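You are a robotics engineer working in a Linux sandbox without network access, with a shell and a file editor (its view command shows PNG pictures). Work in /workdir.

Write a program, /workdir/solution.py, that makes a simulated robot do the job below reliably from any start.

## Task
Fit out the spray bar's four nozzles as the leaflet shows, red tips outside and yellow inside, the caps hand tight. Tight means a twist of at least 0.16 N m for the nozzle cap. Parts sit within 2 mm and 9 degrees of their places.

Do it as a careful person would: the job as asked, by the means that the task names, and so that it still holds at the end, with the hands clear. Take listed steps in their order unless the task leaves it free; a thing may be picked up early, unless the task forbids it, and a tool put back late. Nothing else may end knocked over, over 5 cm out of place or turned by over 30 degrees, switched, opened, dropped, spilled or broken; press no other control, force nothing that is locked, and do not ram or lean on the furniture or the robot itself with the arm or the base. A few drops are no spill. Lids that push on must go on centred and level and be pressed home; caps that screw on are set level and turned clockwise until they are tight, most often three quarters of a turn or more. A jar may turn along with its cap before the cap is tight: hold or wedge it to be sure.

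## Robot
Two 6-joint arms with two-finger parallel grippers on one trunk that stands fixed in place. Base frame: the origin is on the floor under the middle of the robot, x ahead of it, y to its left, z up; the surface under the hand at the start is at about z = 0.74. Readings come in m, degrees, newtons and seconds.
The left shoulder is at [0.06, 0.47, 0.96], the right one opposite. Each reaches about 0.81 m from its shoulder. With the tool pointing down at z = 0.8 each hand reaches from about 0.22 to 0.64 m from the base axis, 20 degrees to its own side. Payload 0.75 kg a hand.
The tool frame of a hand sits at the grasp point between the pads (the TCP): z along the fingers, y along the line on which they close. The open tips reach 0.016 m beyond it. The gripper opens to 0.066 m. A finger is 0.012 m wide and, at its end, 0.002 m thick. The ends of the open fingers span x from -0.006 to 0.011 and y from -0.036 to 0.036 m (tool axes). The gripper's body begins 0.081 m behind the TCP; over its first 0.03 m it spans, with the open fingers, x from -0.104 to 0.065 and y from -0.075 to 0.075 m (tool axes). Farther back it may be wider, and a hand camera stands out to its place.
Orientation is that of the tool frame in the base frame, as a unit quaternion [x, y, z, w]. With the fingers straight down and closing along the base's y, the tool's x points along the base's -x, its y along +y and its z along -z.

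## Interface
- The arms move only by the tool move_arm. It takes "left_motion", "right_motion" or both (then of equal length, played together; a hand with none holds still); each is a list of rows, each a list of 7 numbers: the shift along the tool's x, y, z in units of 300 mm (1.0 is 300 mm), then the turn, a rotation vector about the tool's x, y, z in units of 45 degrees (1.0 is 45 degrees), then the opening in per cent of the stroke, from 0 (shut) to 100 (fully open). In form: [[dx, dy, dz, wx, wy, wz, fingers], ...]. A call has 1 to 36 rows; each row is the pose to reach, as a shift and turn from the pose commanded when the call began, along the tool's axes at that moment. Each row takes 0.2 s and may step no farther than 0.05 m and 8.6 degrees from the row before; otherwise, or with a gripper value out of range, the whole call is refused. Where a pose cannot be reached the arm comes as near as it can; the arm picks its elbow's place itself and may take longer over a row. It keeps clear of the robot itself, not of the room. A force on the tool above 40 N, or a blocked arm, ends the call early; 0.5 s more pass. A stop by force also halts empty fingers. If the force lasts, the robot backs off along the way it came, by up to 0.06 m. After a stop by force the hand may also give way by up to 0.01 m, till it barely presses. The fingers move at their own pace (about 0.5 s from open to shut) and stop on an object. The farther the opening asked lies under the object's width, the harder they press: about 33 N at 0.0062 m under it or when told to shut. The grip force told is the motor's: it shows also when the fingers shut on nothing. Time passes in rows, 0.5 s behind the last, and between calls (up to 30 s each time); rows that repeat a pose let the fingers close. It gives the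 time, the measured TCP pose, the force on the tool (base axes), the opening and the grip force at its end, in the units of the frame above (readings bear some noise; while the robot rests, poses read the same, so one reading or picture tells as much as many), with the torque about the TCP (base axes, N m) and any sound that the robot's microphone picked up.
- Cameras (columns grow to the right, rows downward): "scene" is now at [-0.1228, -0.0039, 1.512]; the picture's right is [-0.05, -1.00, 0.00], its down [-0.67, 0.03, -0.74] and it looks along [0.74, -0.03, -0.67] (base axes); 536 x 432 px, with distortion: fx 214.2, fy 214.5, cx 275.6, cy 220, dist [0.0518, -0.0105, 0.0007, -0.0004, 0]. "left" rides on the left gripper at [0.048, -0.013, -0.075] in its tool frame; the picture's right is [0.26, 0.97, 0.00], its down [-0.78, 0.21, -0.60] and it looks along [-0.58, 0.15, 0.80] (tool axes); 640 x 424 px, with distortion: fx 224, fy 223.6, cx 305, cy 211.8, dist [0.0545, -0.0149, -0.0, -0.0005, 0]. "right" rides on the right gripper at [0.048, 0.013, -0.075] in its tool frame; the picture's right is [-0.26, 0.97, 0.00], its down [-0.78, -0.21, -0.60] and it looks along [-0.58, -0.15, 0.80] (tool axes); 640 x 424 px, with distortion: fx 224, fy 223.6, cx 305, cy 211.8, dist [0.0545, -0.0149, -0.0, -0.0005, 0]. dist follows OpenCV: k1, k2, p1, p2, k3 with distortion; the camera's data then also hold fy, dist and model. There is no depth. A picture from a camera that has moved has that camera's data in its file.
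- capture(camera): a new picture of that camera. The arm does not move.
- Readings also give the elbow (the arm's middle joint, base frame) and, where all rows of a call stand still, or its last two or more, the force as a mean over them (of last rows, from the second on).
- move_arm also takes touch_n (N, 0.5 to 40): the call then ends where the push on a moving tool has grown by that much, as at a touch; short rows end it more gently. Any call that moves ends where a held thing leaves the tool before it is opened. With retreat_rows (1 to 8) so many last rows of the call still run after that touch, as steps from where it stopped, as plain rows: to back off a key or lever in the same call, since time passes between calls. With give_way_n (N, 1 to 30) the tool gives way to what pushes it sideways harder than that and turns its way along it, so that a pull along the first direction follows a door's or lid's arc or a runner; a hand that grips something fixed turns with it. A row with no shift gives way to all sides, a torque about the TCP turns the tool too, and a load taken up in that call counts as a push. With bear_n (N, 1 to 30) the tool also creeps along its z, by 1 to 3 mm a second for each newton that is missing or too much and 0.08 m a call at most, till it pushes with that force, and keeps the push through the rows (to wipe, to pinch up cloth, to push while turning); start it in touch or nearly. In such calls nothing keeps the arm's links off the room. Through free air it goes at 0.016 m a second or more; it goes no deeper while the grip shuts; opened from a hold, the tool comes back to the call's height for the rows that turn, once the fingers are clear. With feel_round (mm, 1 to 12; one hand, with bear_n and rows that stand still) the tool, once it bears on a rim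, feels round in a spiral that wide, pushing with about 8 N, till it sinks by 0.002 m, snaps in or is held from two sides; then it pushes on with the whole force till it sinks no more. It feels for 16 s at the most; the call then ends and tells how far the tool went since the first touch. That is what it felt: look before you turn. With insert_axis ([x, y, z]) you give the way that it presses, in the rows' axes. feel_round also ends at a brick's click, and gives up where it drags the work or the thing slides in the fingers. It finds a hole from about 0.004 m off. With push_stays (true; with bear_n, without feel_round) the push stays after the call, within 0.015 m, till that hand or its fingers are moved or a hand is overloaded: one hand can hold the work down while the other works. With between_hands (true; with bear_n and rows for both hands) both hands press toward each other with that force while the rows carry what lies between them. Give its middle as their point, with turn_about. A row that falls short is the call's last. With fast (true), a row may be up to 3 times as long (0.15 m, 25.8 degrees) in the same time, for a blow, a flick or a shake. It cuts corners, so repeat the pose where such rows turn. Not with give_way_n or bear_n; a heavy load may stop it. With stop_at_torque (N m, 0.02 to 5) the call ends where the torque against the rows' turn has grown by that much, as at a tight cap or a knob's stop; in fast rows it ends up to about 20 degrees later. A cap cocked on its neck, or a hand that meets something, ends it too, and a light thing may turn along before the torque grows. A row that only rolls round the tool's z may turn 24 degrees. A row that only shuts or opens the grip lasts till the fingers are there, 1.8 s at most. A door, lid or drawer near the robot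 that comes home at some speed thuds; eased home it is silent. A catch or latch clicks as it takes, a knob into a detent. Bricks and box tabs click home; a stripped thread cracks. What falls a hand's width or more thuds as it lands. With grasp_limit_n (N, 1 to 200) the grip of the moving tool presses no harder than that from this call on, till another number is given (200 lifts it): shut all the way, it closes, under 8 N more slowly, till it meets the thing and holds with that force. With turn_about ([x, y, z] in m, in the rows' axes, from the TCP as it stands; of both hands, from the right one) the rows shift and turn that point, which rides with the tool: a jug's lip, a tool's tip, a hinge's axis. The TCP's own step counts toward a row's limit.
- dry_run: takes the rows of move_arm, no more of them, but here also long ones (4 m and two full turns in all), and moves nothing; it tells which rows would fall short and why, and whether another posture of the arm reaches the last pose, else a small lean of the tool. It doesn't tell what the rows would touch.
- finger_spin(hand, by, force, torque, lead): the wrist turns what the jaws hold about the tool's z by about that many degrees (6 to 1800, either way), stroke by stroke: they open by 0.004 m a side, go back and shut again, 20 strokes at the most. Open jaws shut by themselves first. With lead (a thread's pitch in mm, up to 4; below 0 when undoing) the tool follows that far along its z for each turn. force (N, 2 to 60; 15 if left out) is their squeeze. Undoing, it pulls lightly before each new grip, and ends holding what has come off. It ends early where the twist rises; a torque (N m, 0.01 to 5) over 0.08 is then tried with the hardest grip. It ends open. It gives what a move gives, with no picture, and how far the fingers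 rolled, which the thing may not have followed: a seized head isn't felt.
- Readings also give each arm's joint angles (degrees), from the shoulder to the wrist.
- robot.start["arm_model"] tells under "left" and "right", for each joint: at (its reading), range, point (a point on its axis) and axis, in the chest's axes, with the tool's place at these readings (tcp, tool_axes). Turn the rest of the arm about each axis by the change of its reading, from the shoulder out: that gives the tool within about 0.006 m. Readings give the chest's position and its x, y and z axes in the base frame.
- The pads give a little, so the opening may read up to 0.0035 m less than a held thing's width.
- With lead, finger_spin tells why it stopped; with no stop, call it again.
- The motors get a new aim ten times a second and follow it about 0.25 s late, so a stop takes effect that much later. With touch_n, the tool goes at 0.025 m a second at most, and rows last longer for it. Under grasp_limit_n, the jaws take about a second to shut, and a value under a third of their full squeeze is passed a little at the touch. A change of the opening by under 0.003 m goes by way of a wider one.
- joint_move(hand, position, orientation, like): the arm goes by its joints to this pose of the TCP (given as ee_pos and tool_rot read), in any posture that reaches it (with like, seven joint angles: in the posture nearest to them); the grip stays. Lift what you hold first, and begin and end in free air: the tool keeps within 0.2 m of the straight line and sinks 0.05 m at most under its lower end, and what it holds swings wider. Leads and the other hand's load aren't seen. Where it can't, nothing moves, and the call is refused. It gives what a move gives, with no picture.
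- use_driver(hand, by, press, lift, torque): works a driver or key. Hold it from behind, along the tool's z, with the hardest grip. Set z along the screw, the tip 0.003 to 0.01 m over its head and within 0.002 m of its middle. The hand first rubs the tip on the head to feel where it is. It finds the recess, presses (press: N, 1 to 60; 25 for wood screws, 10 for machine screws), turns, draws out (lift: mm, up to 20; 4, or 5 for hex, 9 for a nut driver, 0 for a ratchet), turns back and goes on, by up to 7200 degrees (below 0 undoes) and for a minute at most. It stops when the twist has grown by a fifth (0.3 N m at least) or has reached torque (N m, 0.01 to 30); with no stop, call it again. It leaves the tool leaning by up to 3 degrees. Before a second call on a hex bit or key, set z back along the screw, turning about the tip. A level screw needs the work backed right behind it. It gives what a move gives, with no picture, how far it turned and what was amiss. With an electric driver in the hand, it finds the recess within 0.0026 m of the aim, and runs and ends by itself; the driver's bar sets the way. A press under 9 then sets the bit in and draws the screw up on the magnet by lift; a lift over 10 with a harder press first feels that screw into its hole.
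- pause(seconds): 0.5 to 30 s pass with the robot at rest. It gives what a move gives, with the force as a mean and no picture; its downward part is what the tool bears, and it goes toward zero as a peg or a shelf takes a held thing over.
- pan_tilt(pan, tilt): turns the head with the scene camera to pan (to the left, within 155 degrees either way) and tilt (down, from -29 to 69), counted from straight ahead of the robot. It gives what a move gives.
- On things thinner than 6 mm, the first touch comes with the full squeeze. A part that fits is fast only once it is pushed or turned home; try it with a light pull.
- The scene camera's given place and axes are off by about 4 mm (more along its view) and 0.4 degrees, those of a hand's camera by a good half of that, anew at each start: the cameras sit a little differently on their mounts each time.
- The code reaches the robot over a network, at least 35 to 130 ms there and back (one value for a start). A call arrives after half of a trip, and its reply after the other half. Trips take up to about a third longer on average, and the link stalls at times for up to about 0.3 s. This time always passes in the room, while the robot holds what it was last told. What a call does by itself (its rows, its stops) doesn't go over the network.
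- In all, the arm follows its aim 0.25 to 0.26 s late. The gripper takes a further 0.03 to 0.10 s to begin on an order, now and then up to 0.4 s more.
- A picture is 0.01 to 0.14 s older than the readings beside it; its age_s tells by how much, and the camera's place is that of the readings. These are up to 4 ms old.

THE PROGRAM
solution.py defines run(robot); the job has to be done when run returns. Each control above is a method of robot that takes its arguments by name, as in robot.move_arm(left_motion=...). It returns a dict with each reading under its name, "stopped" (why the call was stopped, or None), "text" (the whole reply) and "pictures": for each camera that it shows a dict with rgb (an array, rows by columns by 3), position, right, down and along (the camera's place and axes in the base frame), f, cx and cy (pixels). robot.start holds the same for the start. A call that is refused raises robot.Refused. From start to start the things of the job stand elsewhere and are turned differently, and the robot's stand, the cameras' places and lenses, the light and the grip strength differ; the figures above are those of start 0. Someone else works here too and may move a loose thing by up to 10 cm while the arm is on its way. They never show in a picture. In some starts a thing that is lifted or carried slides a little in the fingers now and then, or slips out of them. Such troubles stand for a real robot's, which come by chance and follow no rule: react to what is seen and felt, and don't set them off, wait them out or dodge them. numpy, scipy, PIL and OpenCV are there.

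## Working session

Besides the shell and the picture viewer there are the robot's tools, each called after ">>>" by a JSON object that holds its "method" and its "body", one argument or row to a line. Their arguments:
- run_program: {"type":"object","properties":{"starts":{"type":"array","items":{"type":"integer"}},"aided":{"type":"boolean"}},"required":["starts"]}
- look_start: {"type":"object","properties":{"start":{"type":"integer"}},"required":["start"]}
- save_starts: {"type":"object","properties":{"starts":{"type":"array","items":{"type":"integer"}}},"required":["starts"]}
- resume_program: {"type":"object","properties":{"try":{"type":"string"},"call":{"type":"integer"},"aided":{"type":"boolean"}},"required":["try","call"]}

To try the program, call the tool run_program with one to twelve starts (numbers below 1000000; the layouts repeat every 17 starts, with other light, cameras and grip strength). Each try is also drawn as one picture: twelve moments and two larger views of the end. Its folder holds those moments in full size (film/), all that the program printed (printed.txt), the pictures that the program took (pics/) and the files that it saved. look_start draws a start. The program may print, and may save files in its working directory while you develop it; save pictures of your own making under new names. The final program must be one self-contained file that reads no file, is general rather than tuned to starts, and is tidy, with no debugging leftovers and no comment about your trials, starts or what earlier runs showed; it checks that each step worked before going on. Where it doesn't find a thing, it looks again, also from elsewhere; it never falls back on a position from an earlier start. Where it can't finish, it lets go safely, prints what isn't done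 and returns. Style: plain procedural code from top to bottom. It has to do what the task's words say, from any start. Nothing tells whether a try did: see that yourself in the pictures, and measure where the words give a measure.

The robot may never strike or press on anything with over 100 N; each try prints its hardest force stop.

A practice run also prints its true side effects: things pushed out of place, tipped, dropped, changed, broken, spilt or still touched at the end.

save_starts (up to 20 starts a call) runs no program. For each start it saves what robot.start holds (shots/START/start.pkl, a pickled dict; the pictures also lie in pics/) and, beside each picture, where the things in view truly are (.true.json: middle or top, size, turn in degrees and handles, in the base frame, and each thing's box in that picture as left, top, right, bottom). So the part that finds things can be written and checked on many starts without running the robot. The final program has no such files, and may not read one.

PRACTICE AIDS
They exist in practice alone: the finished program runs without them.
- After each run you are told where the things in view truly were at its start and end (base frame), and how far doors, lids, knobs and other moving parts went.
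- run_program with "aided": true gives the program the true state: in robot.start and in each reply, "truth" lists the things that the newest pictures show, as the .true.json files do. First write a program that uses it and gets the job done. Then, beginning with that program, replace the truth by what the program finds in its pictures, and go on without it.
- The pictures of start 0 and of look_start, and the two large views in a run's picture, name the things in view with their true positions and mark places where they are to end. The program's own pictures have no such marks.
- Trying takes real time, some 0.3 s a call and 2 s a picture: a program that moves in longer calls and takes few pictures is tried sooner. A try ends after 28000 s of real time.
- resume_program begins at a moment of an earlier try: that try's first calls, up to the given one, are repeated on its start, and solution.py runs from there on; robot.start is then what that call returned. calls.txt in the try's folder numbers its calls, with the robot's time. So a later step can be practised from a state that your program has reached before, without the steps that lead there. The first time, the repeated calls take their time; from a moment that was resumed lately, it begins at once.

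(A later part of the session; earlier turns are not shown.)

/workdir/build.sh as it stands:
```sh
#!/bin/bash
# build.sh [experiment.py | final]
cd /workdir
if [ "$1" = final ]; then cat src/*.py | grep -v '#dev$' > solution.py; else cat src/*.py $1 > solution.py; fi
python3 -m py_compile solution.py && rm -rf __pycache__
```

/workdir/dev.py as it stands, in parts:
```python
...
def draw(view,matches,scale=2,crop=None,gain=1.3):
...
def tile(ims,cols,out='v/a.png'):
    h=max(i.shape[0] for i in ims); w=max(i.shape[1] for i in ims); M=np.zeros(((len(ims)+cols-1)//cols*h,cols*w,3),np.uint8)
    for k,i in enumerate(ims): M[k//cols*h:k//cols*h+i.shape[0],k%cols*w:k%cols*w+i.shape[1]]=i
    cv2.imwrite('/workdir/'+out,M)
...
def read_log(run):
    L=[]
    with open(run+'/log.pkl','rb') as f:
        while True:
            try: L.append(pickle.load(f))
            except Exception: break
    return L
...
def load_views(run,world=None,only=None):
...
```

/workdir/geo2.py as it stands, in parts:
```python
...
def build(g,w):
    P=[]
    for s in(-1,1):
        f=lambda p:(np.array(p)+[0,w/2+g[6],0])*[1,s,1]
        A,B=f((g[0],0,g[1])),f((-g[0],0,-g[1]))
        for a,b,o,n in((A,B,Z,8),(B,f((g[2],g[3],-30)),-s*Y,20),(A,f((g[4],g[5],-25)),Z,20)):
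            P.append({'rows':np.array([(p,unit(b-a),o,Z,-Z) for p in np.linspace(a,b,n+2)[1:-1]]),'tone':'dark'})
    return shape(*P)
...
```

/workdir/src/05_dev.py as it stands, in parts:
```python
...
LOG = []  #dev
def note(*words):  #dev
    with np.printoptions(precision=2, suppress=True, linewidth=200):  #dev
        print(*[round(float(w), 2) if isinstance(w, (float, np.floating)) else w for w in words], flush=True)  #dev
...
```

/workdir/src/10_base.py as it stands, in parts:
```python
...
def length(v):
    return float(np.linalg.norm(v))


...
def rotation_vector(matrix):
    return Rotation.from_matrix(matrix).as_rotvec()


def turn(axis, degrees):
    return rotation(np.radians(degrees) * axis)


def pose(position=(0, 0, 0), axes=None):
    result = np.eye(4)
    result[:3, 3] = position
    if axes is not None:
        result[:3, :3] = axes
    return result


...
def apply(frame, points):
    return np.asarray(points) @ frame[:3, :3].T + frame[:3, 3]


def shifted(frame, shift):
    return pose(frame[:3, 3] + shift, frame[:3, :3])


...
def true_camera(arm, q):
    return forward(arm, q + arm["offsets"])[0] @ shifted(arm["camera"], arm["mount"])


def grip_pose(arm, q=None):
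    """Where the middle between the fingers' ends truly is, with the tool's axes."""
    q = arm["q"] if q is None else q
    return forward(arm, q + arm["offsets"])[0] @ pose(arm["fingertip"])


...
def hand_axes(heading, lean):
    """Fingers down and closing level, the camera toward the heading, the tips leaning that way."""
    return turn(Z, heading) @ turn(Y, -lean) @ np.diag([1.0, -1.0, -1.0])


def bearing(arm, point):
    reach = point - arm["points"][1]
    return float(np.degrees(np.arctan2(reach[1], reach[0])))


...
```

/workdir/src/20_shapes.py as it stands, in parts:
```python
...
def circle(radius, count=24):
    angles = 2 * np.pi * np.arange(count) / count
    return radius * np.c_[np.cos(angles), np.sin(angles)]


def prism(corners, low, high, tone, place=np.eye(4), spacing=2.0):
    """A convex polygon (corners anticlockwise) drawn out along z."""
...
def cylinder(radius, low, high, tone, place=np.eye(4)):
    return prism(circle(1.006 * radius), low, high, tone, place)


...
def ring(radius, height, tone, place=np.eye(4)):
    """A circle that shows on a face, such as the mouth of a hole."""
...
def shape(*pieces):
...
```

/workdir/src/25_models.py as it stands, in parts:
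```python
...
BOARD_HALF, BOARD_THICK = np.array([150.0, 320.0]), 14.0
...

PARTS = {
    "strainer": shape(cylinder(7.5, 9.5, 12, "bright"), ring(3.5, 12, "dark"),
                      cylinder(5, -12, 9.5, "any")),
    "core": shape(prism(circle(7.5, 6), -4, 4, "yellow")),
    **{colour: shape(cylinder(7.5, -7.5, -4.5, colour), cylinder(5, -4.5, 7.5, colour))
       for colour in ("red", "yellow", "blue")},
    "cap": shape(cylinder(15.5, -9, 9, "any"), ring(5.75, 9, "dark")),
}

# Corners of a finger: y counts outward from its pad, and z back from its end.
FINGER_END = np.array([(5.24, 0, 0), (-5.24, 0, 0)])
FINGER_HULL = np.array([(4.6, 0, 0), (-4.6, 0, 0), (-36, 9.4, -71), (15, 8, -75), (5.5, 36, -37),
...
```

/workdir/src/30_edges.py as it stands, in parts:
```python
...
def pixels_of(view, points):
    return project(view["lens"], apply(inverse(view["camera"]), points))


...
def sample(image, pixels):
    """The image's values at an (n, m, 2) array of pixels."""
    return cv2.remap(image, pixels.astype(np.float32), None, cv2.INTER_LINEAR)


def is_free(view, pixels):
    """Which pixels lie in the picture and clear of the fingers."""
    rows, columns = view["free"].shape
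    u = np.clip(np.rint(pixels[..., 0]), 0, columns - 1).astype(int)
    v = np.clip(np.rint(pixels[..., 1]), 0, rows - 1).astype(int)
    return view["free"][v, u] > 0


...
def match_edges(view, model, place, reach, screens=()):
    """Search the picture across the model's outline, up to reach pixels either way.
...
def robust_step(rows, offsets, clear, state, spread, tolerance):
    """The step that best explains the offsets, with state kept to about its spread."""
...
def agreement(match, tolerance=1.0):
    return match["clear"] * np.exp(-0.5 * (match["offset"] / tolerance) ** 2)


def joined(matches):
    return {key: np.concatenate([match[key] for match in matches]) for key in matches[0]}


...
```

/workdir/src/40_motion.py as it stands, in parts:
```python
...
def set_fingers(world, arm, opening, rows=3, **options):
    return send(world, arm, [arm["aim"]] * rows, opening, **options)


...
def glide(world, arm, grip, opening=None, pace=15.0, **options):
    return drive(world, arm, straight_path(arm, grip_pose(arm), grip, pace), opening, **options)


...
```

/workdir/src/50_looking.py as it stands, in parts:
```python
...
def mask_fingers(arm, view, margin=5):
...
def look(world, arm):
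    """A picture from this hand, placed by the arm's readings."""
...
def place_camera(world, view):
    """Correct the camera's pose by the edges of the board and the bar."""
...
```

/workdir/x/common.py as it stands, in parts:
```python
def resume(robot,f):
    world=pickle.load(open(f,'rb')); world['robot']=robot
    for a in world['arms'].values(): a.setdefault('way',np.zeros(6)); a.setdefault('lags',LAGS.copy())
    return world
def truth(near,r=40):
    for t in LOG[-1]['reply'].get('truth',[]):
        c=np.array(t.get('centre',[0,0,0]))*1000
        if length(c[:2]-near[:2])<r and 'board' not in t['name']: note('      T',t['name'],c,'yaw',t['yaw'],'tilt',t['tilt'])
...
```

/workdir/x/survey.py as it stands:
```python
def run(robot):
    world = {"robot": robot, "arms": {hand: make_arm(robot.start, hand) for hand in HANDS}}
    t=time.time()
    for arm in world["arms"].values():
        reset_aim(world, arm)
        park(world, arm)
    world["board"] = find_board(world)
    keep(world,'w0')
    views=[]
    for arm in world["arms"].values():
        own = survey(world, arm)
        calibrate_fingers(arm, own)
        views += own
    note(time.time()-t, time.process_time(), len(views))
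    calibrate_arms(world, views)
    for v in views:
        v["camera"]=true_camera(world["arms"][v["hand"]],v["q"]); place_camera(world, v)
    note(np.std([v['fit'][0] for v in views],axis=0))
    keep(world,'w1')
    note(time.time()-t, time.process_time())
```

>>> {"method": "resume_program", "body": {
  "try": "016_start0",
  "call": 276,
  "aided": true
}}

```text
start 0: the program ran to its end; ended at 570 s after 140 calls; force stops 0; side effects: none; picture: runs/017_start0/film.png
truly, at the start (base frame, m): nozzle strainer middle [0.416, 0.444, 0.752], turned -18.0 degrees; swirl core middle [0.458, 0.193, 0.758], turned 150.0 degrees; red spray tip middle [0.397, -0.113, 0.761], turned -97.0 degrees; nozzle strainer middle [0.42, 0.11, 0.766], turned 74.0 degrees; swirl core middle [0.49, 0.435, 0.747], turned -2.0 degrees; yellow spray tip middle [0.297, -0.193, 0.748], turned 110.0 degrees; nozzle strainer middle [0.329, 0.267, 0.766], turned -161.0 degrees; swirl core middle [0.494, 0.381, 0.758], turned 179.0 degrees; yellow spray tip middle [0.325, -0.128, 0.761], turned -101.0 degrees; nozzle strainer middle [0.285, 0.319, 0.752], turned 78.0 degrees; red spray tip middle [0.49, 0.13, 0.761], turned 161.0 degrees; nozzle cap middle [0.494, -0.171, 0.763], turned 151.0 degrees; nozzle cap middle [0.374, 0.235, 0.763], turned 128.0 degrees; nozzle cap middle [0.494, -0.106, 0.763], turned 25.0 degrees; nozzle cap middle [0.356, -0.239, 0.749], turned 157.0 degrees; blue spray tip middle [0.44, -0.134, 0.761], turned -90.0 degrees
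truly, at the end (base frame, m): red spray tip middle [0.397, -0.113, 0.761], turned -97.0 degrees; yellow spray tip middle [0.297, -0.193, 0.748], turned 110.0 degrees; nozzle strainer middle [0.329, 0.267, 0.766], turned -161.0 degrees; nozzle strainer middle [0.285, 0.319, 0.752], turned 78.0 degrees; swirl core middle [0.289, 0.234, 0.744], turned 106.0 degrees; red spray tip middle [0.53, 0.156, 0.811], turned -109.0 degrees; nozzle cap middle [0.494, -0.171, 0.763], turned 151.0 degrees; nozzle cap middle [0.53, 0.155, 0.803], turned 171.0 degrees; nozzle cap middle [0.494, -0.106, 0.763], turned 25.0 degrees; nozzle cap middle [0.356, -0.239, 0.749], turned 157.0 degrees; spray bar pipe middle [0.545, 0.11, 0.781], turned -90.0 degrees; spray bar board middle [0.455, 0.11, 0.752], turned -90.0 degrees; blue spray tip middle [0.44, 0.05, 0.761], turned -90.0 degrees; spray bar leaflet middle [0.758, 0.113, 0.873], turned -98.0 degrees; service kit box left front ear middle [0.376, -0.48, 0.741], turned to -0.0 degrees (shut 90.0, open 0.0); service kit box inner wall middle [0.325, -0.6, 0.741], turned to -0.0 degrees (shut 90.0, open 0.0)
truly, parts that move: service kit box left front ear turns from 90 (shut) to 0 (open) degrees: -0 at the start, -0 to -0 on the way, -0 at the end; service kit box inner wall turns from 90 (shut) to 0 (open) degrees: -0 at the start, -0 to -0 on the way, -0 at the end
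9.6 0.4 0.04 | 0.5 0.10 | 0.0 0.09 | -0.1 0.13 | 0.1 0.14 |
      T nozzle cap [530. 155. 805.] yaw -152.0 tilt 0
9.2 0.5 0.03 | 0.1 0.02 | 0.2 0.08 | 0.2 0.10 | 0.2 0.13 |
      T nozzle cap [530. 155. 805.] yaw 147.0 tilt 0
9.6 -0.0 0.02 | 0.1 0.06 | 0.1 0.09 | 0.1 0.11 | 0.3 0.08 |
      T nozzle cap [530. 155. 805.] yaw 87.0 tilt 0
8.4 -0.1 0.03 | 0.3 0.07 | 0.2 0.06 | 0.2 0.12 | -0.1 0.09 |
      T nozzle cap [530. 155. 804.] yaw 27.0 tilt 0
8.7 0.2 0.05 | 0.0 0.07 | 0.2 0.07 | 0.3 0.14 | 0.1 0.11 |
      T nozzle cap [530. 155. 804.] yaw -33.0 tilt 0
9.6 0.4 0.07 | 0.4 0.08 | 0.4 0.08 | 0.5 0.10 | 0.6 0.09 |
      T nozzle cap [530. 155. 804.] yaw -93.0 tilt 0
8.4 0.0 0.04 | 0.2 0.06 | 0.3 0.08 | 0.1 0.09 | 0.4 0.11 |
      T nozzle cap [530. 155. 804.] yaw -152.0 tilt 0
STOPPED 481.6 stopped in row 3 (left hand): the held thing left the tool; the commanded pose is now the measured one
8.7 0.0 0.06 | 0.2 0.03 | 0.6 0.13 | 0.0 -0.05 | 7.2 -0.13 |
      T nozzle cap [530. 155. 803.] yaw 171.0 tilt 0
0.0 0.4 0.04 | 0.5 -0.02 | 0.3 0.08 | 0.5 0.09 | 0.6 0.10 |
      T nozzle cap [530. 155. 803.] yaw 171.0 tilt 0
17.1 0.1 0.01 | 0.2 0.04 | 0.0 0.08 | -0.0 0.07 | 0.0 0.05 |
      T nozzle cap [530. 155. 803.] yaw 171.0 tilt 0
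STOPPED 521.5 stopped in row 3 (left hand): the held thing left the tool; the commanded pose is now the measured one
14.9 8.0 -0.02 | -0.1 0.09 | -0.6 0.07 | -0.4 0.07 | -0.3 0.07 |
      T nozzle cap [530. 155. 803.] yaw 171.0 tilt 0
STOPPED 535.4 stopped in row 3 (left hand): the held thing left the tool; the commanded pose is now the measured one
10.8 5.7 -0.05 | -0.3 0.04 | -0.2 0.08 | -0.2 0.08 | -0.3 0.08 |
      T nozzle cap [530. 155. 803.] yaw 171.0 tilt 0
STOPPED 549.3 stopped in row 3 (left hand): the held thing left the tool; the commanded pose is now the measured one
11.0 5.6 -0.06 | 0.3 0.02 | 0.0 0.07 | 0.3 0.09 | 0.3 0.05 |
      T nozzle cap [530. 155. 803.] yaw 171.0 tilt 0
STOPPED 563.4 stopped in row 3 (left hand): the held thing left the tool; the commanded pose is now the measured one
15.6 5.9 -0.04 | -0.3 0.04 | -0.5 0.07 | -0.4 0.10 | -0.3 0.06 |
      T nozzle cap [530. 155. 803.] yaw 171.0 tilt 0
```

```bash
cd /workdir
cat >> x/common.py <<'E'
def restore(world,run,t):
    with open(run+'/log.pkl','rb') as f:
        while True:
            try: e=pickle.load(f)
            except EOFError: break
            if e['kind']=='move' and e['reply']['time']<=t+0.05:
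                for k in ('q','aim','way','lags'): world['arms'][e['hand']][k]=e[k]
E
cat > x/e10.py <<'E'
def run(robot):
    world=resume(robot,'/workdir/runs/016_start0/w4.pkl'); arm=world['arms']['left']; restore(world,'/workdir/runs/017_start0',TIME)
    C=np.array([523.6,155.4,806.]); b=bearing(arm,C)
    F=lambda off,dz=0: pose(C+dz*Z,hand_axes(b-off,30))@pose((0,0,0))
    glide(world,arm,F(11,3),45,pace=3); r=glide(world,arm,F(18),pace=3)
    r=set_fingers(world,arm,0,1,grasp_limit_n=200)
    for off in [30,40,44,46]+list(range(48,72)):
        r=glide(world,arm,F(off),learn=0); note(off,np.degrees(rotation_vector(grip_pose(arm)[:3,:3]@F(off)[:3,:3].T)),grip_pose(arm)[:3,3]-C,r['left_ft_torque'],r['left_wrist_force'],r['left_grasp_force'],arm['width'],[l for l in r['text'].split('\n') if 'sound' in l or 'hear' in l])
        if r['stopped']: break
    set_fingers(world,arm,45)
    v=look(world,arm); truth(C,20)
E
echo "TIME=$(grep '^346 ' runs/017_start0/calls.txt | cut -d' ' -f2)" >> x/e10.py; ./build.sh "x/common.py x/e10.py"
```

```text
(no output)
```

>>> {"method": "resume_program", "body": {
  "try": "017_start0",
  "call": 346,
  "aided": true
}}

```text
start 0: the program ran to its end; ended at 498 s after 33 calls; force stops 0; side effects: none; picture: runs/018_start0/film.png
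truly, at the start (base frame, m): nozzle strainer middle [0.416, 0.444, 0.752], turned -18.0 degrees; swirl core middle [0.458, 0.193, 0.758], turned 150.0 degrees; red spray tip middle [0.397, -0.113, 0.761], turned -97.0 degrees; nozzle strainer middle [0.42, 0.11, 0.766], turned 74.0 degrees; swirl core middle [0.49, 0.435, 0.747], turned -2.0 degrees; yellow spray tip middle [0.297, -0.193, 0.748], turned 110.0 degrees; nozzle strainer middle [0.329, 0.267, 0.766], turned -161.0 degrees; swirl core middle [0.494, 0.381, 0.758], turned 179.0 degrees; yellow spray tip middle [0.325, -0.128, 0.761], turned -101.0 degrees; nozzle strainer middle [0.285, 0.319, 0.752], turned 78.0 degrees; red spray tip middle [0.49, 0.13, 0.761], turned 161.0 degrees; nozzle cap middle [0.494, -0.171, 0.763], turned 151.0 degrees; nozzle cap middle [0.374, 0.235, 0.763], turned 128.0 degrees; nozzle cap middle [0.494, -0.106, 0.763], turned 25.0 degrees; nozzle cap middle [0.356, -0.239, 0.749], turned 157.0 degrees; blue spray tip middle [0.44, -0.134, 0.761], turned -90.0 degrees
truly, at the end (base frame, m): red spray tip middle [0.397, -0.113, 0.761], turned -97.0 degrees; yellow spray tip middle [0.297, -0.193, 0.748], turned 110.0 degrees; nozzle strainer middle [0.329, 0.267, 0.766], turned -161.0 degrees; nozzle strainer middle [0.285, 0.319, 0.752], turned 78.0 degrees; swirl core middle [0.289, 0.234, 0.744], turned 106.0 degrees; red spray tip middle [0.53, 0.155, 0.811], turned 150.0 degrees; nozzle cap middle [0.494, -0.171, 0.763], turned 151.0 degrees; nozzle cap middle [0.53, 0.155, 0.803], turned 153.0 degrees; nozzle cap middle [0.494, -0.106, 0.763], turned 25.0 degrees; nozzle cap middle [0.356, -0.239, 0.749], turned 157.0 degrees; spray bar pipe middle [0.545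, 0.11, 0.781], turned -90.0 degrees; spray bar board middle [0.455, 0.11, 0.752], turned -90.0 degrees; blue spray tip middle [0.44, 0.05, 0.761], turned -90.0 degrees; spray bar leaflet middle [0.758, 0.113, 0.873], turned -98.0 degrees; service kit box left front ear middle [0.376, -0.48, 0.741], turned to -0.0 degrees (shut 90.0, open 0.0); service kit box inner wall middle [0.325, -0.6, 0.741], turned to -0.0 degrees (shut 90.0, open 0.0)
truly, parts that move: service kit box left front ear turns from 90 (shut) to 0 (open) degrees: -0 at the start, -0 to -0 on the way, -0 at the end; service kit box inner wall turns from 90 (shut) to 0 (open) degrees: -0 at the start, -0 to -0 on the way, -0 at the end
 0.53] [-0.02 -0.47  0.17] [0.06, -0.02, 0.09] [-5.5, 2.0, 1.7] 33.1 29.3 []
44 [0.12 0.32 0.57] [-0.28 -0.65  0.13] [0.01, -0.02, 0.06] [-4.7, 2.1, 1.5] 33.1 29.3 []
46 [0.09 0.54 0.44] [-0.14 -0.49  0.2 ] [0.02, -0.07, 0.08] [-5.0, 1.8, 1.8] 32.7 29.3 []
48 [0.01 0.47 0.78] [-0.37 -0.59  0.21] [0.11, 0.0, 0.04] [-5.9, 2.7, 2.4] 33.0 29.3 []
49 [-0.05  0.43  0.63] [-0.61 -0.68  0.22] [0.06, 0.05, 0.12] [-5.7, 1.9, 2.0] 32.8 29.3 []
50 [0.16 0.33 0.58] [-0.67 -0.69  0.27] [0.0, 0.05, 0.13] [-6.4, 2.9, 2.0] 32.6 29.3 []
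51 [0.21 0.7  0.42] [-0.33 -0.78  0.34] [0.0, 0.02, 0.07] [-5.1, 2.4, 2.0] 33.0 29.3 []
52 [0.15 0.62 0.77] [-0.66 -0.78  0.36] [0.07, 0.03, 0.09] [-6.6, 3.5, 2.5] 33.0 29.3 []
53 [0.17 0.23 0.2 ] [-1.01 -0.84  0.46] [0.11, 0.0, 0.05] [-5.7, 0.9, 1.7] 33.1 29.3 []
54 [0.11 0.47 0.48] [-0.88 -0.8   0.46] [0.06, -0.04, 0.09] [-4.6, 1.7, 0.3] 33.2 29.3 []
55 [0.11 0.37 0.43] [-1.17 -0.85  0.46] [0.05, 0.04, 0.14] [-5.6, 2.5, 2.3] 32.8 29.3 []
56 [0.32 0.49 0.66] [-0.9  -0.93  0.41] [-0.11, 0.01, 0.11] [-5.8, 1.1, 1.2] 32.9 29.3 []
57 [0.25 0.26 0.38] [-1.12 -0.89  0.52] [0.08, 0.01, 0.07] [-6.6, 2.8, 2.4] 32.8 29.3 []
58 [0.3  0.77 0.77] [-0.49 -0.89  0.1 ] [0.01, 0.05, 0.09] [-7.1, 2.4, 2.3] 33.4 29.3 []
59 [0.14 0.64 0.55] [-0.82 -0.96  0.23] [0.05, 0.03, 0.1] [-6.1, 2.0, 0.8] 33.3 29.3 []
60 [0.08 0.68 0.72] [-0.68 -1.01  0.24] [0.03, 0.09, 0.13] [-6.2, 2.6, 1.9] 33.1 29.3 []
61 [0.25 0.69 0.47] [-0.78 -0.97  0.21] [-0.07, 0.07, 0.09] [-6.2, 2.0, 1.2] 33.2 29.3 []
62 [0.32 0.4  0.71] [-0.87 -1.01  0.2 ] [0.05, -0.01, 0.1] [-6.4, 2.3, 1.6] 32.5 29.3 []
63 [0.24 0.35 0.48] [-1.09 -1.04  0.31] [0.06, 0.03, 0.09] [-6.7, 2.3, 2.7] 32.8 29.3 []
64 [0.12 0.83 0.7 ] [-1.11 -1.06  0.14] [0.05, 0.2, 0.06] [-5.0, 2.3, 3.4] 33.1 29.3 []
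65 [0.44 0.63 0.42] [-1.16 -0.87  0.19] [-0.1, -0.01, 0.14] [-6.1, 1.6, 0.5] 33.6 29.3 []
66 [0.38 0.39 0.47] [-1.4  -0.92  0.19] [0.05, 0.0, 0.11] [-5.5, 2.7, 1.1] 32.3 29.3 []
67 [0.29 0.69 0.59] [-1.09 -0.94  0.12] [0.06, 0.05, 0.09] [-6.0, 0.5, 2.8] 33.2 29.3 []
68 [0.26 0.65 0.76] [-1.23 -0.87  0.13] [0.06, 0.1, 0.1] [-6.9, 3.0, 2.0] 32.7 29.3 []
69 [0.1  0.85 0.46] [-0.98 -0.86  0.36] [0.06, 0.09, 0.07] [-7.7, 2.4, 1.6] 33.0 29.3 []
70 [0.4  0.52 0.38] [-0.97 -0.8   0.31] [-0.07, 0.15, 0.1] [-8.3, 2.1, 2.5] 32.5 29.3 []
71 [0.36 0.48 0.55] [-1.11 -0.81  0.41] [-0.07, 0.0, 0.11] [-6.8, 1.7, 1.9] 32.9 29.3 []
      T red spray tip [530. 155. 811.] yaw 150.0 tilt 0
      T nozzle cap [530. 155. 803.] yaw 153.0 tilt 0
```

```bash
cd /workdir && cat > x/e11.py <<'E'
def run(robot):
    world=resume(robot,'/workdir/runs/016_start0/w4.pkl'); arm=world['arms']['left']; restore(world,'/workdir/runs/018_start0',1e9)
    C=np.array([523.6,155.4,802.]); b=bearing(arm,C)
    F=lambda off,dz=0: pose(C+dz*Z,hand_axes(b-off,30))
    for s in range(12):
        glide(world,arm,F(11,3),45,pace=3); r=glide(world,arm,F(18),pace=3)
        r=set_fingers(world,arm,0,1,grasp_limit_n=15)
        r=glide(world,arm,F(78),learn=0,stop_at_torque=0.2); off=78
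        note(len(LOG),np.degrees(rotation_vector(grip_pose(arm)[:3,:3]@F(off)[:3,:3].T)),grip_pose(arm)[:3,3]-C,r['left_ft_torque'],r['left_wrist_force'],r['left_grasp_force'],arm['width'],[l for l in r['text'].split('\n') if 'sound' in l or 'hear' in l])
        set_fingers(world,arm,45)
        v=look(world,arm); LOG[-1]['reply']['truth']=[t for t in LOG[-1]['reply']['truth'] if 'cap' in t['name']]; truth(C,20)
        if r['stopped']: break
E
./build.sh "x/common.py x/e11.py"
```

```text
(no output)
```

>>> {"method": "resume_program", "body": {
  "try": "018_start0",
  "call": 379,
  "aided": true
}}

```text
start 0: the program ran to its end; ended at 508 s after 6 calls; force stops 0; side effects: none; picture: runs/019_start0/film.png
truly, at the start (base frame, m): nozzle strainer middle [0.416, 0.444, 0.752], turned -18.0 degrees; swirl core middle [0.458, 0.193, 0.758], turned 150.0 degrees; red spray tip middle [0.397, -0.113, 0.761], turned -97.0 degrees; nozzle strainer middle [0.42, 0.11, 0.766], turned 74.0 degrees; swirl core middle [0.49, 0.435, 0.747], turned -2.0 degrees; yellow spray tip middle [0.297, -0.193, 0.748], turned 110.0 degrees; nozzle strainer middle [0.329, 0.267, 0.766], turned -161.0 degrees; swirl core middle [0.494, 0.381, 0.758], turned 179.0 degrees; yellow spray tip middle [0.325, -0.128, 0.761], turned -101.0 degrees; nozzle strainer middle [0.285, 0.319, 0.752], turned 78.0 degrees; red spray tip middle [0.49, 0.13, 0.761], turned 161.0 degrees; nozzle cap middle [0.494, -0.171, 0.763], turned 151.0 degrees; nozzle cap middle [0.374, 0.235, 0.763], turned 128.0 degrees; nozzle cap middle [0.494, -0.106, 0.763], turned 25.0 degrees; nozzle cap middle [0.356, -0.239, 0.749], turned 157.0 degrees; blue spray tip middle [0.44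, -0.134, 0.761], turned -90.0 degrees
truly, at the end (base frame, m): red spray tip middle [0.397, -0.113, 0.761], turned -97.0 degrees; yellow spray tip middle [0.297, -0.193, 0.748], turned 110.0 degrees; nozzle strainer middle [0.329, 0.267, 0.766], turned -161.0 degrees; nozzle strainer middle [0.285, 0.319, 0.752], turned 78.0 degrees; red spray tip middle [0.53, 0.155, 0.811], turned 150.0 degrees; nozzle cap middle [0.494, -0.171, 0.763], turned 151.0 degrees; nozzle cap middle [0.531, 0.155, 0.803], turned 153.0 degrees; nozzle cap middle [0.494, -0.106, 0.763], turned 25.0 degrees; nozzle cap middle [0.356, -0.239, 0.749], turned 157.0 degrees; spray bar pipe middle [0.546, 0.11, 0.781], turned -90.0 degrees; spray bar board middle [0.455, 0.11, 0.752], turned -90.0 degrees; blue spray tip middle [0.44, 0.05, 0.761], turned -90.0 degrees; spray bar leaflet middle [0.758, 0.113, 0.873], turned -98.0 degrees; service kit box left front ear middle [0.376, -0.48, 0.741], turned to -0.0 degrees (shut 90.0, open 0.0); service kit box inner wall middle [0.325, -0.6, 0.741], turned to -0.0 degrees (shut 90.0, open 0.0); service kit box wall top middle [0.351, -0.6, 0.741], turned to -0.0 degrees (shut 90.0, open 0.0)
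truly, parts that move: service kit box left front ear turns from 90 (shut) to 0 (open) degrees: -0 at the start, -0 to -0 on the way, -0 at the end; service kit box inner wall turns from 90 (shut) to 0 (open) degrees: -0 at the start, -0 to -0 on the way, -0 at the end; service kit box wall top turns from 90 (shut) to 0 (open) degrees: -0 at the start, -0 to -0 on the way, -0 at the end
STOPPED 506.7 stopped in row 8 (left hand): the torque grew by the amount asked; the commanded pose is now the measured one
4 [ 0.29  0.52 28.85] [ 1.1  -1.3   0.27] [-0.03, 0.12, -0.18] [1.9, 0.1, 4.7] 17.3 30.0 []
      T nozzle cap [531. 155. 803.] yaw 153.0 tilt 0
```

```bash
cd /workdir && cat > x/e12.py <<'E'
def run(robot):
    world=resume(robot,'/workdir/runs/016_start0/w4.pkl'); arm=world['arms']['left']; restore(world,'/workdir/runs/018_start0',1e9)
    C=np.array([523.6,155.4,803.]); b=bearing(arm,C)
    F=lambda off,dz=0: pose(C+dz*Z,hand_axes(b-off,30))
    def T():
        look(world,arm); return [(t['centre'],t['yaw'],t['tilt']) for t in LOG[-1]['reply']['truth'] if 'cap' in t['name'] and t['centre'][2]>.79]
    glide(world,arm,F(11,3),45,pace=3); r=glide(world,arm,F(18),pace=3); note(T())
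    r=set_fingers(world,arm,0,1,grasp_limit_n=200)
    for off in list(range(20,78,3)):
        r=glide(world,arm,F(off),learn=0); note(off,np.degrees(rotation_vector(grip_pose(arm)[:3,:3]@F(off)[:3,:3].T))[2],r['left_ft_torque'],arm['width'],[l for l in r['text'].split('\n') if 'sound' in l or 'hear' in l],T())
        if r['stopped'] or abs(r['left_ft_torque'][2])>0.8: break
    set_fingers(world,arm,45)
    note(T())
E
./build.sh "x/common.py x/e12.py"
```

```text
(no output)
```

>>> {"method": "resume_program", "body": {
  "try": "018_start0",
  "call": 379,
  "aided": true
}}

```text
start 0: the program ran to its end; ended at 523 s after 46 calls; force stops 0; side effects: none; picture: runs/020_start0/film.png
truly, at the start (base frame, m): nozzle strainer middle [0.416, 0.444, 0.752], turned -18.0 degrees; swirl core middle [0.458, 0.193, 0.758], turned 150.0 degrees; red spray tip middle [0.397, -0.113, 0.761], turned -97.0 degrees; nozzle strainer middle [0.42, 0.11, 0.766], turned 74.0 degrees; swirl core middle [0.49, 0.435, 0.747], turned -2.0 degrees; yellow spray tip middle [0.297, -0.193, 0.748], turned 110.0 degrees; nozzle strainer middle [0.329, 0.267, 0.766], turned -161.0 degrees; swirl core middle [0.494, 0.381, 0.758], turned 179.0 degrees; yellow spray tip middle [0.325, -0.128, 0.761], turned -101.0 degrees; nozzle strainer middle [0.285, 0.319, 0.752], turned 78.0 degrees; red spray tip middle [0.49, 0.13, 0.761], turned 161.0 degrees; nozzle cap middle [0.494, -0.171, 0.763], turned 151.0 degrees; nozzle cap middle [0.374, 0.235, 0.763], turned 128.0 degrees; nozzle cap middle [0.494, -0.106, 0.763], turned 25.0 degrees; nozzle cap middle [0.356, -0.239, 0.749], turned 157.0 degrees; blue spray tip middle [0.44, -0.134, 0.761], turned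 -90.0 degrees
truly, at the end (base frame, m): red spray tip middle [0.397, -0.113, 0.761], turned -97.0 degrees; yellow spray tip middle [0.297, -0.193, 0.748], turned 110.0 degrees; nozzle strainer middle [0.329, 0.267, 0.766], turned -161.0 degrees; nozzle strainer middle [0.285, 0.319, 0.752], turned 78.0 degrees; swirl core middle [0.289, 0.234, 0.744], turned 106.0 degrees; red spray tip middle [0.529, 0.156, 0.811], turned 149.0 degrees; nozzle cap middle [0.494, -0.171, 0.763], turned 151.0 degrees; nozzle cap middle [0.53, 0.155, 0.803], turned 150.0 degrees; nozzle cap middle [0.494, -0.106, 0.763], turned 25.0 degrees; nozzle cap middle [0.356, -0.239, 0.749], turned 157.0 degrees; spray bar pipe middle [0.545, 0.11, 0.781], turned -90.0 degrees; spray bar board middle [0.455, 0.11, 0.752], turned -90.0 degrees; spray bar leaflet middle [0.758, 0.113, 0.873], turned -98.0 degrees; service kit box left front ear middle [0.376, -0.48, 0.741], turned to -0.0 degrees (shut 90.0, open 0.0); service kit box inner wall middle [0.325, -0.6, 0.741], turned to -0.0 degrees (shut 90.0, open 0.0); service kit box wall top middle [0.351, -0.6, 0.741], turned to -0.0 degrees (shut 90.0, open 0.0)
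truly, parts that move: service kit box left front ear turns from 90 (shut) to 0 (open) degrees: -0 at the start, -0 to -0 on the way, -0 at the end; service kit box inner wall turns from 90 (shut) to 0 (open) degrees: -0 at the start, -0 to -0 on the way, -0 at the end; service kit box wall top turns from 90 (shut) to 0 (open) degrees: -0 at the start, -0 to -0 on the way, -0 at the end
[([0.53, 0.155, 0.803], 153.0, 0)]
20 1.37 [0.07, -0.16, 0.31] 29.6 [] [([0.531, 0.155, 0.804], 152.0, 1)]
23 1.78 [0.09, -0.14, 0.39] 29.6 [] [([0.531, 0.155, 0.804], 150.0, 1)]
26 1.96 [0.07, -0.11, 0.4] 29.8 [] [([0.531, 0.155, 0.804], 150.0, 1)]
29 1.37 [0.05, -0.13, 0.31] 29.8 [] [([0.53, 0.155, 0.803], 150.0, 0)]
32 0.95 [-0.02, -0.02, 0.27] 29.6 [] [([0.53, 0.155, 0.803], 150.0, 0)]
35 0.99 [0.1, -0.15, 0.23] 29.5 [] [([0.53, 0.155, 0.803], 150.0, 0)]
38 0.71 [0.09, -0.14, 0.21] 29.3 [] [([0.53, 0.155, 0.803], 150.0, 0)]
41 1.49 [0.05, -0.18, 0.39] 29.3 [] [([0.53, 0.155, 0.803], 150.0, 0)]
44 2.45 [0.02, -0.16, 0.53] 29.3 [] [([0.531, 0.155, 0.804], 150.0, 1)]
47 2.9 [0.06, -0.19, 0.62] 29.3 [] [([0.53, 0.155, 0.803], 150.0, 0)]
50 2.75 [-0.05, -0.06, 0.52] 29.6 [] [([0.531, 0.155, 0.804], 150.0, 0)]
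53 1.79 [-0.06, -0.07, 0.48] 29.8 [] [([0.53, 0.155, 0.803], 150.0, 0)]
56 1.62 [0.04, -0.11, 0.37] 29.8 [] [([0.53, 0.155, 0.803], 150.0, 0)]
59 1.86 [-0.05, -0.08, 0.4] 29.8 [] [([0.53, 0.155, 0.803], 150.0, 0)]
62 1.2 [0.02, -0.02, 0.25] 29.6 [] [([0.53, 0.155, 0.803], 150.0, 0)]
65 0.83 [-0.02, -0.11, 0.27] 29.5 [] [([0.53, 0.155, 0.803], 150.0, 0)]
68 0.77 [-0.1, -0.11, 0.24] 29.3 [] [([0.53, 0.155, 0.803], 150.0, 0)]
71 1.27 [0.01, -0.14, 0.34] 29.1 [] [([0.53, 0.155, 0.803], 150.0, 0)]
74 2.26 [-0.03, -0.07, 0.51] 29.1 [] [([0.531, 0.155, 0.804], 150.0, 0)]
77 3.06 [-0.1, -0.08, 0.69] 29.3 [] [([0.531, 0.155, 0.804], 150.0, 1)]
[([0.53, 0.155, 0.803], 150.0, 0)]
```

```bash
cd /workdir
cat > geo3.py <<'E'
from dev import *
w=pickle.load(open('runs/010_start0/w1b.pkl','rb'))
L=read_log('runs/010_start0'); Q={e['n']:p['q'] for p,e in zip(L,L[1:]) if e['kind']=='look'}
V=load_views('runs/010_start0')
for v in V: v['q']=Q[v['n']]; a=w['arms'][v['hand']]; v['camera']=true_camera(a,v['q']); mask_fingers(a,v); place_camera(w,v)
V+=load_views('runs/014_start0',w)+load_views('runs/015_start0',w)
off=w['board'][:3,3]-(455,110,754)
def fit(name,build,g,places):
    g=np.array(g,float); K=len(g); P=[pose(np.array(p[:3])+off,turn(Z,p[4] if len(p)>4 else 0)) for p in places]
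    pairs=[(i,v) for i,p in enumerate(places) for v in V if v['n']<=p[3] and length(v['camera'][:3,3]-P[i][:3,3])<240 and is_free(v,pixels_of(v,P[i][:3,3]))]
    D2=np.zeros((len(pairs),3)); 
    for it,reach in enumerate([5,3,3,2,2,2,2]):
        M=build(g); D=[]
        for e in np.eye(K):
            for eps in(1e-3,-1e-3):
                r=build(g+eps*e)['rows']
                if r.shape==M['rows'].shape: D.append((r[:,0]-M['rows'][:,0])/eps); break
        D=np.array(D); A=[];ms=[]
        for j,(i,v) in enumerate(pairs):
            m=match_edges(v,M,shifted(P[i],D2[j]),reach); ms.append(m); a=np.zeros((len(m['offset']),K+3*len(pairs)))
            a[:,:K]=np.einsum('knc,nc->nk',D[:,m['chosen']]@P[i][:3,:3].T,m['slope']); a[:,K+3*j:K+3*j+3]=m['slope']; A.append(a)
        m=joined(ms); s=robust_step(np.vstack(A),m['offset'],m['clear'],np.r_[np.zeros(K),D2.ravel()],[1 if it else .01]*K+[1,1,.3]*len(pairs),reach/3); g+=s[:K]; D2+=s[K:].reshape(-1,3)
    print(name,len(pairs),g,agreement(m).mean())
    sc=[(length((v['camera'][:3,3]-P[i][:3,3])[:2])/length(v['camera'][:3,3]-P[i][:3,3])**2*len(mm['offset'])**.5,j) for j,((i,v),mm) in enumerate(zip(pairs,ms))]
    out=[]
    for _,j in sorted(sc)[::-1][:3]:
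        i,v=pairs[j]; c=pixels_of(v,P[i][:3,3]); h=35 if name=='cap' else 21
        out+=[draw(v,mm,105//h,(c[0]-h,c[1]-h,2*h,2*h)) for mm in ([],[ms[j]])]
    return out
ims=fit('strainer',lambda g:shape(cylinder(g[0],g[1],12,'bright'),ring(g[2],12,'dark'),cylinder(g[3],g[4],g[1],'any')),[7.5,9.5,3.5,5,-12],[(416,444,752,99),(420,110,766,28),(329,267,766,99),(285,319,752,99)])
ims+=fit('core',lambda g:shape(prism(circle(g[0],6),g[1],4,'yellow')),[7.5,-4],[(458,193,758,99,150),(494,381,758,35,179),(289,234,744,99,106)])
ims+=fit('red',lambda g:shape(cylinder(g[0],-7.5,g[1],'red'),cylinder(g[2],g[1],g[3],'red')),[7.5,-4.4,5,7.5],[(397,-113,761.5,99),(490,130,761.5,42)])
ims+=fit('yellow',lambda g:shape(cylinder(g[0],-7.5,g[1],'yellow'),cylinder(g[2],g[1],g[3],'yellow')),[7.5,-4.4,5,7.5],[(297,-193,747.5,99),(325,-128,761.5,99)])
ims+=fit('cap',lambda g:shape(cylinder(g[0],g[1],9,'any'),ring(g[2],9,'dark')),[15,-9.1,6],[(494,-171,763,99),(374,235,763,49),(494,-106,763,99),(356,-239,749,99)])
tile(ims,6)
E
python3 geo3.py; grep -B1 -A1 down runs/014_start0/printed.txt | head -3
```

```text
strainer 20 [ 7.48 11.38  3.29  4.86 -7.84] 0.90976844697989
core 20 [ 7.47 -2.86] 0.7909300113856689
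red 15 [ 7.33 -2.9   5.89  4.31] 0.9508370441064989
yellow 4 [ 7.55 -2.06  6.28  4.64] 0.7663101760916674
cap 14 [14.96 -9.12  5.63] 0.6973307526357408
   settle [ 0.6 -1.1 -1.7] [ 0.  -0.2  0.1]
   down [  0.94   0.09 -16.9 ]
      T nozzle strainer [531. 155. 804.] yaw 78.0 tilt 1
```

View /workdir/v/a.png

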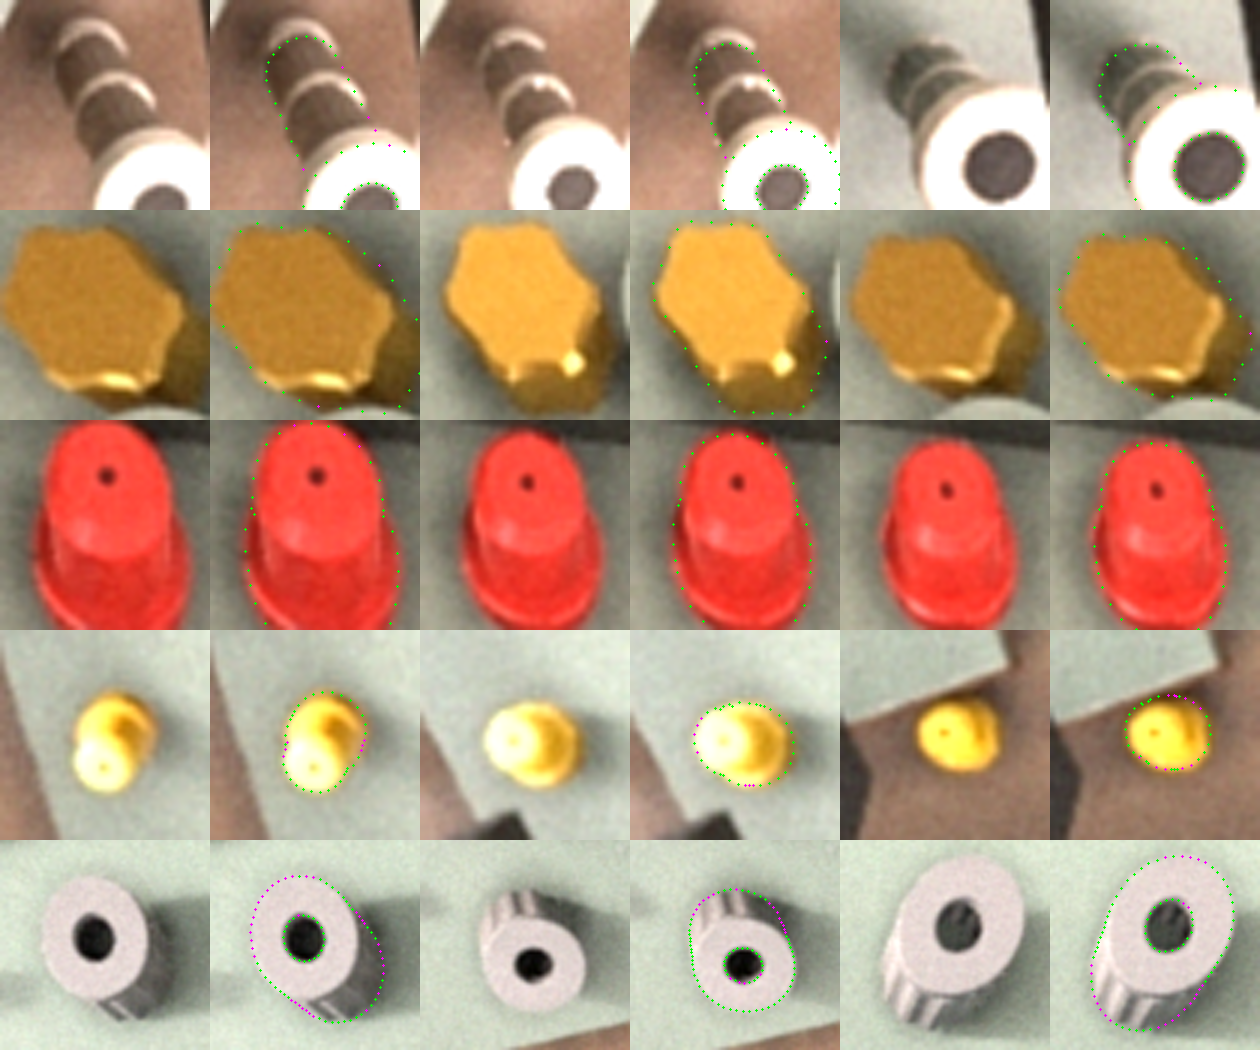

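```bash
cd /workdir && python3 - <<'E'
s=open('src/25_models.py').read()
a=s.index('PARTS = {'); b=s.index('# Corners of a finger')
s=s[:a]+'''PARTS = {
    "strainer": shape(cylinder(7.5, 10.7, 12, "bright"), ring(3.3, 12, "dark"),
                      cylinder(5, -11, 10.7, "any")),
    "core": shape(prism(circle(7.5, 6), -3.7, 3.7, "yellow")),
    **{colour: shape(cylinder(7.4, -7.5, -4, colour), cylinder(5.6, -4, 4.5, colour),
                     cylinder(4, 4.5, 7, colour)) for colour in ("red", "yellow", "blue")},
    "cap": shape(cylinder(15, -9, 9, "any"), ring(5.8, 9, "dark"),
                 ring(11.5, 9, "dark", pose(axes=turn(X, 180)))),
}

'''+s[b:]
open('src/25_models.py','w').write(s)
E
cat > t1.py <<'E'
from dev import *
w=pickle.load(open('runs/010_start0/w1b.pkl','rb'))
L=read_log('runs/010_start0'); Q={e['n']:p['q'] for p,e in zip(L,L[1:]) if e['kind']=='look'}
V=load_views('runs/010_start0')
for v in V: v['q']=Q[v['n']]; a=w['arms'][v['hand']]; v['camera']=true_camera(a,v['q']); mask_fingers(a,v); place_camera(w,v)
g=np.stack(np.mgrid[230:-230:-1.5,520:-620:-1.5],-1); on=(np.abs(g)<BOARD_HALF).all(-1)
G=apply(w['board'],np.dstack([g,np.where(on,4,-10)])).astype(np.float32)
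t=time.time(); S=0;W=0;N=0
for v in V:
    px=pixels_of(v,G); d=G-v['camera'][:3,3]; r=np.linalg.norm(d,axis=-1); ok=is_free(v,px)&(-d[...,2]/r>0.6)
    wt=ok*(200/r)**3; S=S+wt[...,None]*np.log(10.+sample(v['smooth'],px)); W=W+wt; N=N+ok
print(time.time()-t)
im=np.clip(np.exp(S/np.maximum(W,1e-9)[...,None])-10,0,255).astype(np.uint8)[...,::-1]
c=cv2.applyColorMap(np.clip(N*40,0,255).astype(np.uint8),cv2.COLORMAP_JET)
cv2.imwrite('v/a.png',cv2.resize(np.vstack([im,c]),None,fx=1.5,fy=1.5))
E
python3 t1.py
```

```text
0.9262239933013916
```

View /workdir/v/a.png

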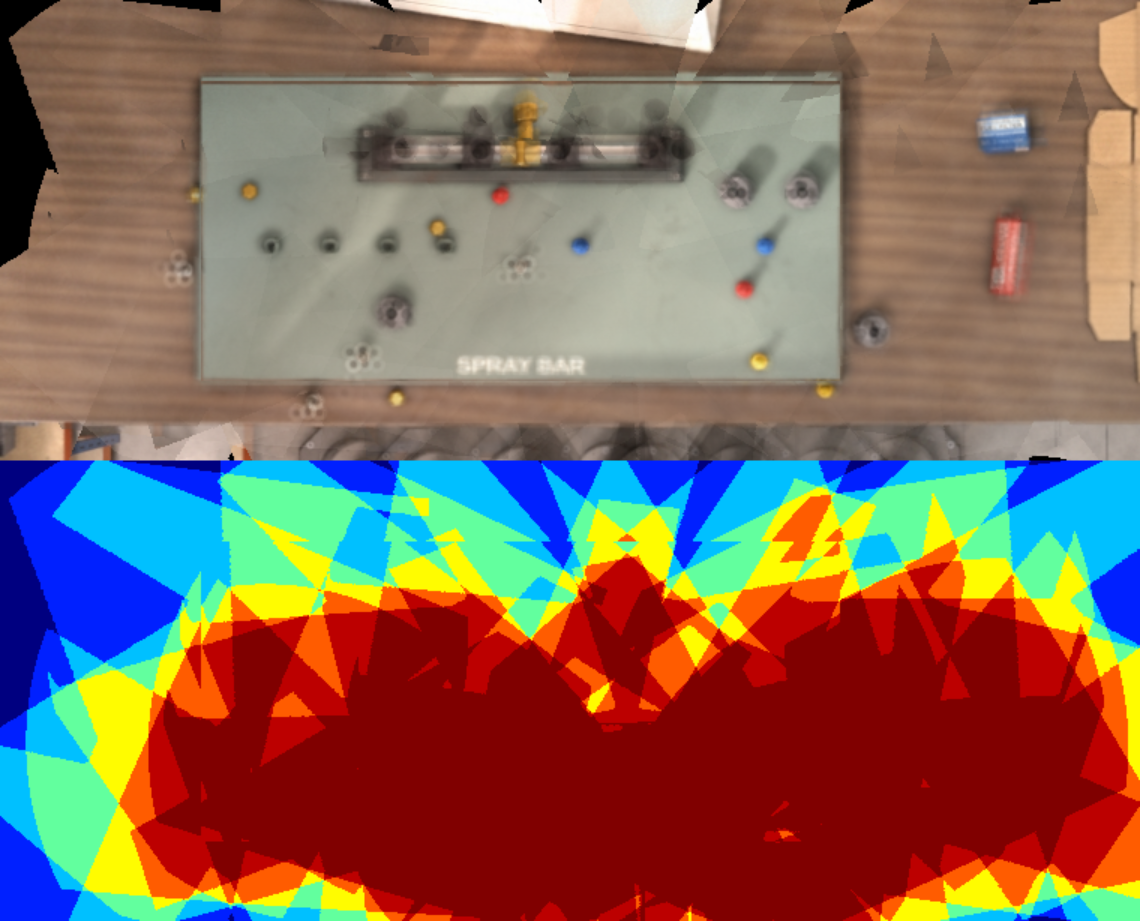

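```bash
cd /workdir && ./build.sh x/survey.py
```

```text
(no output)
```

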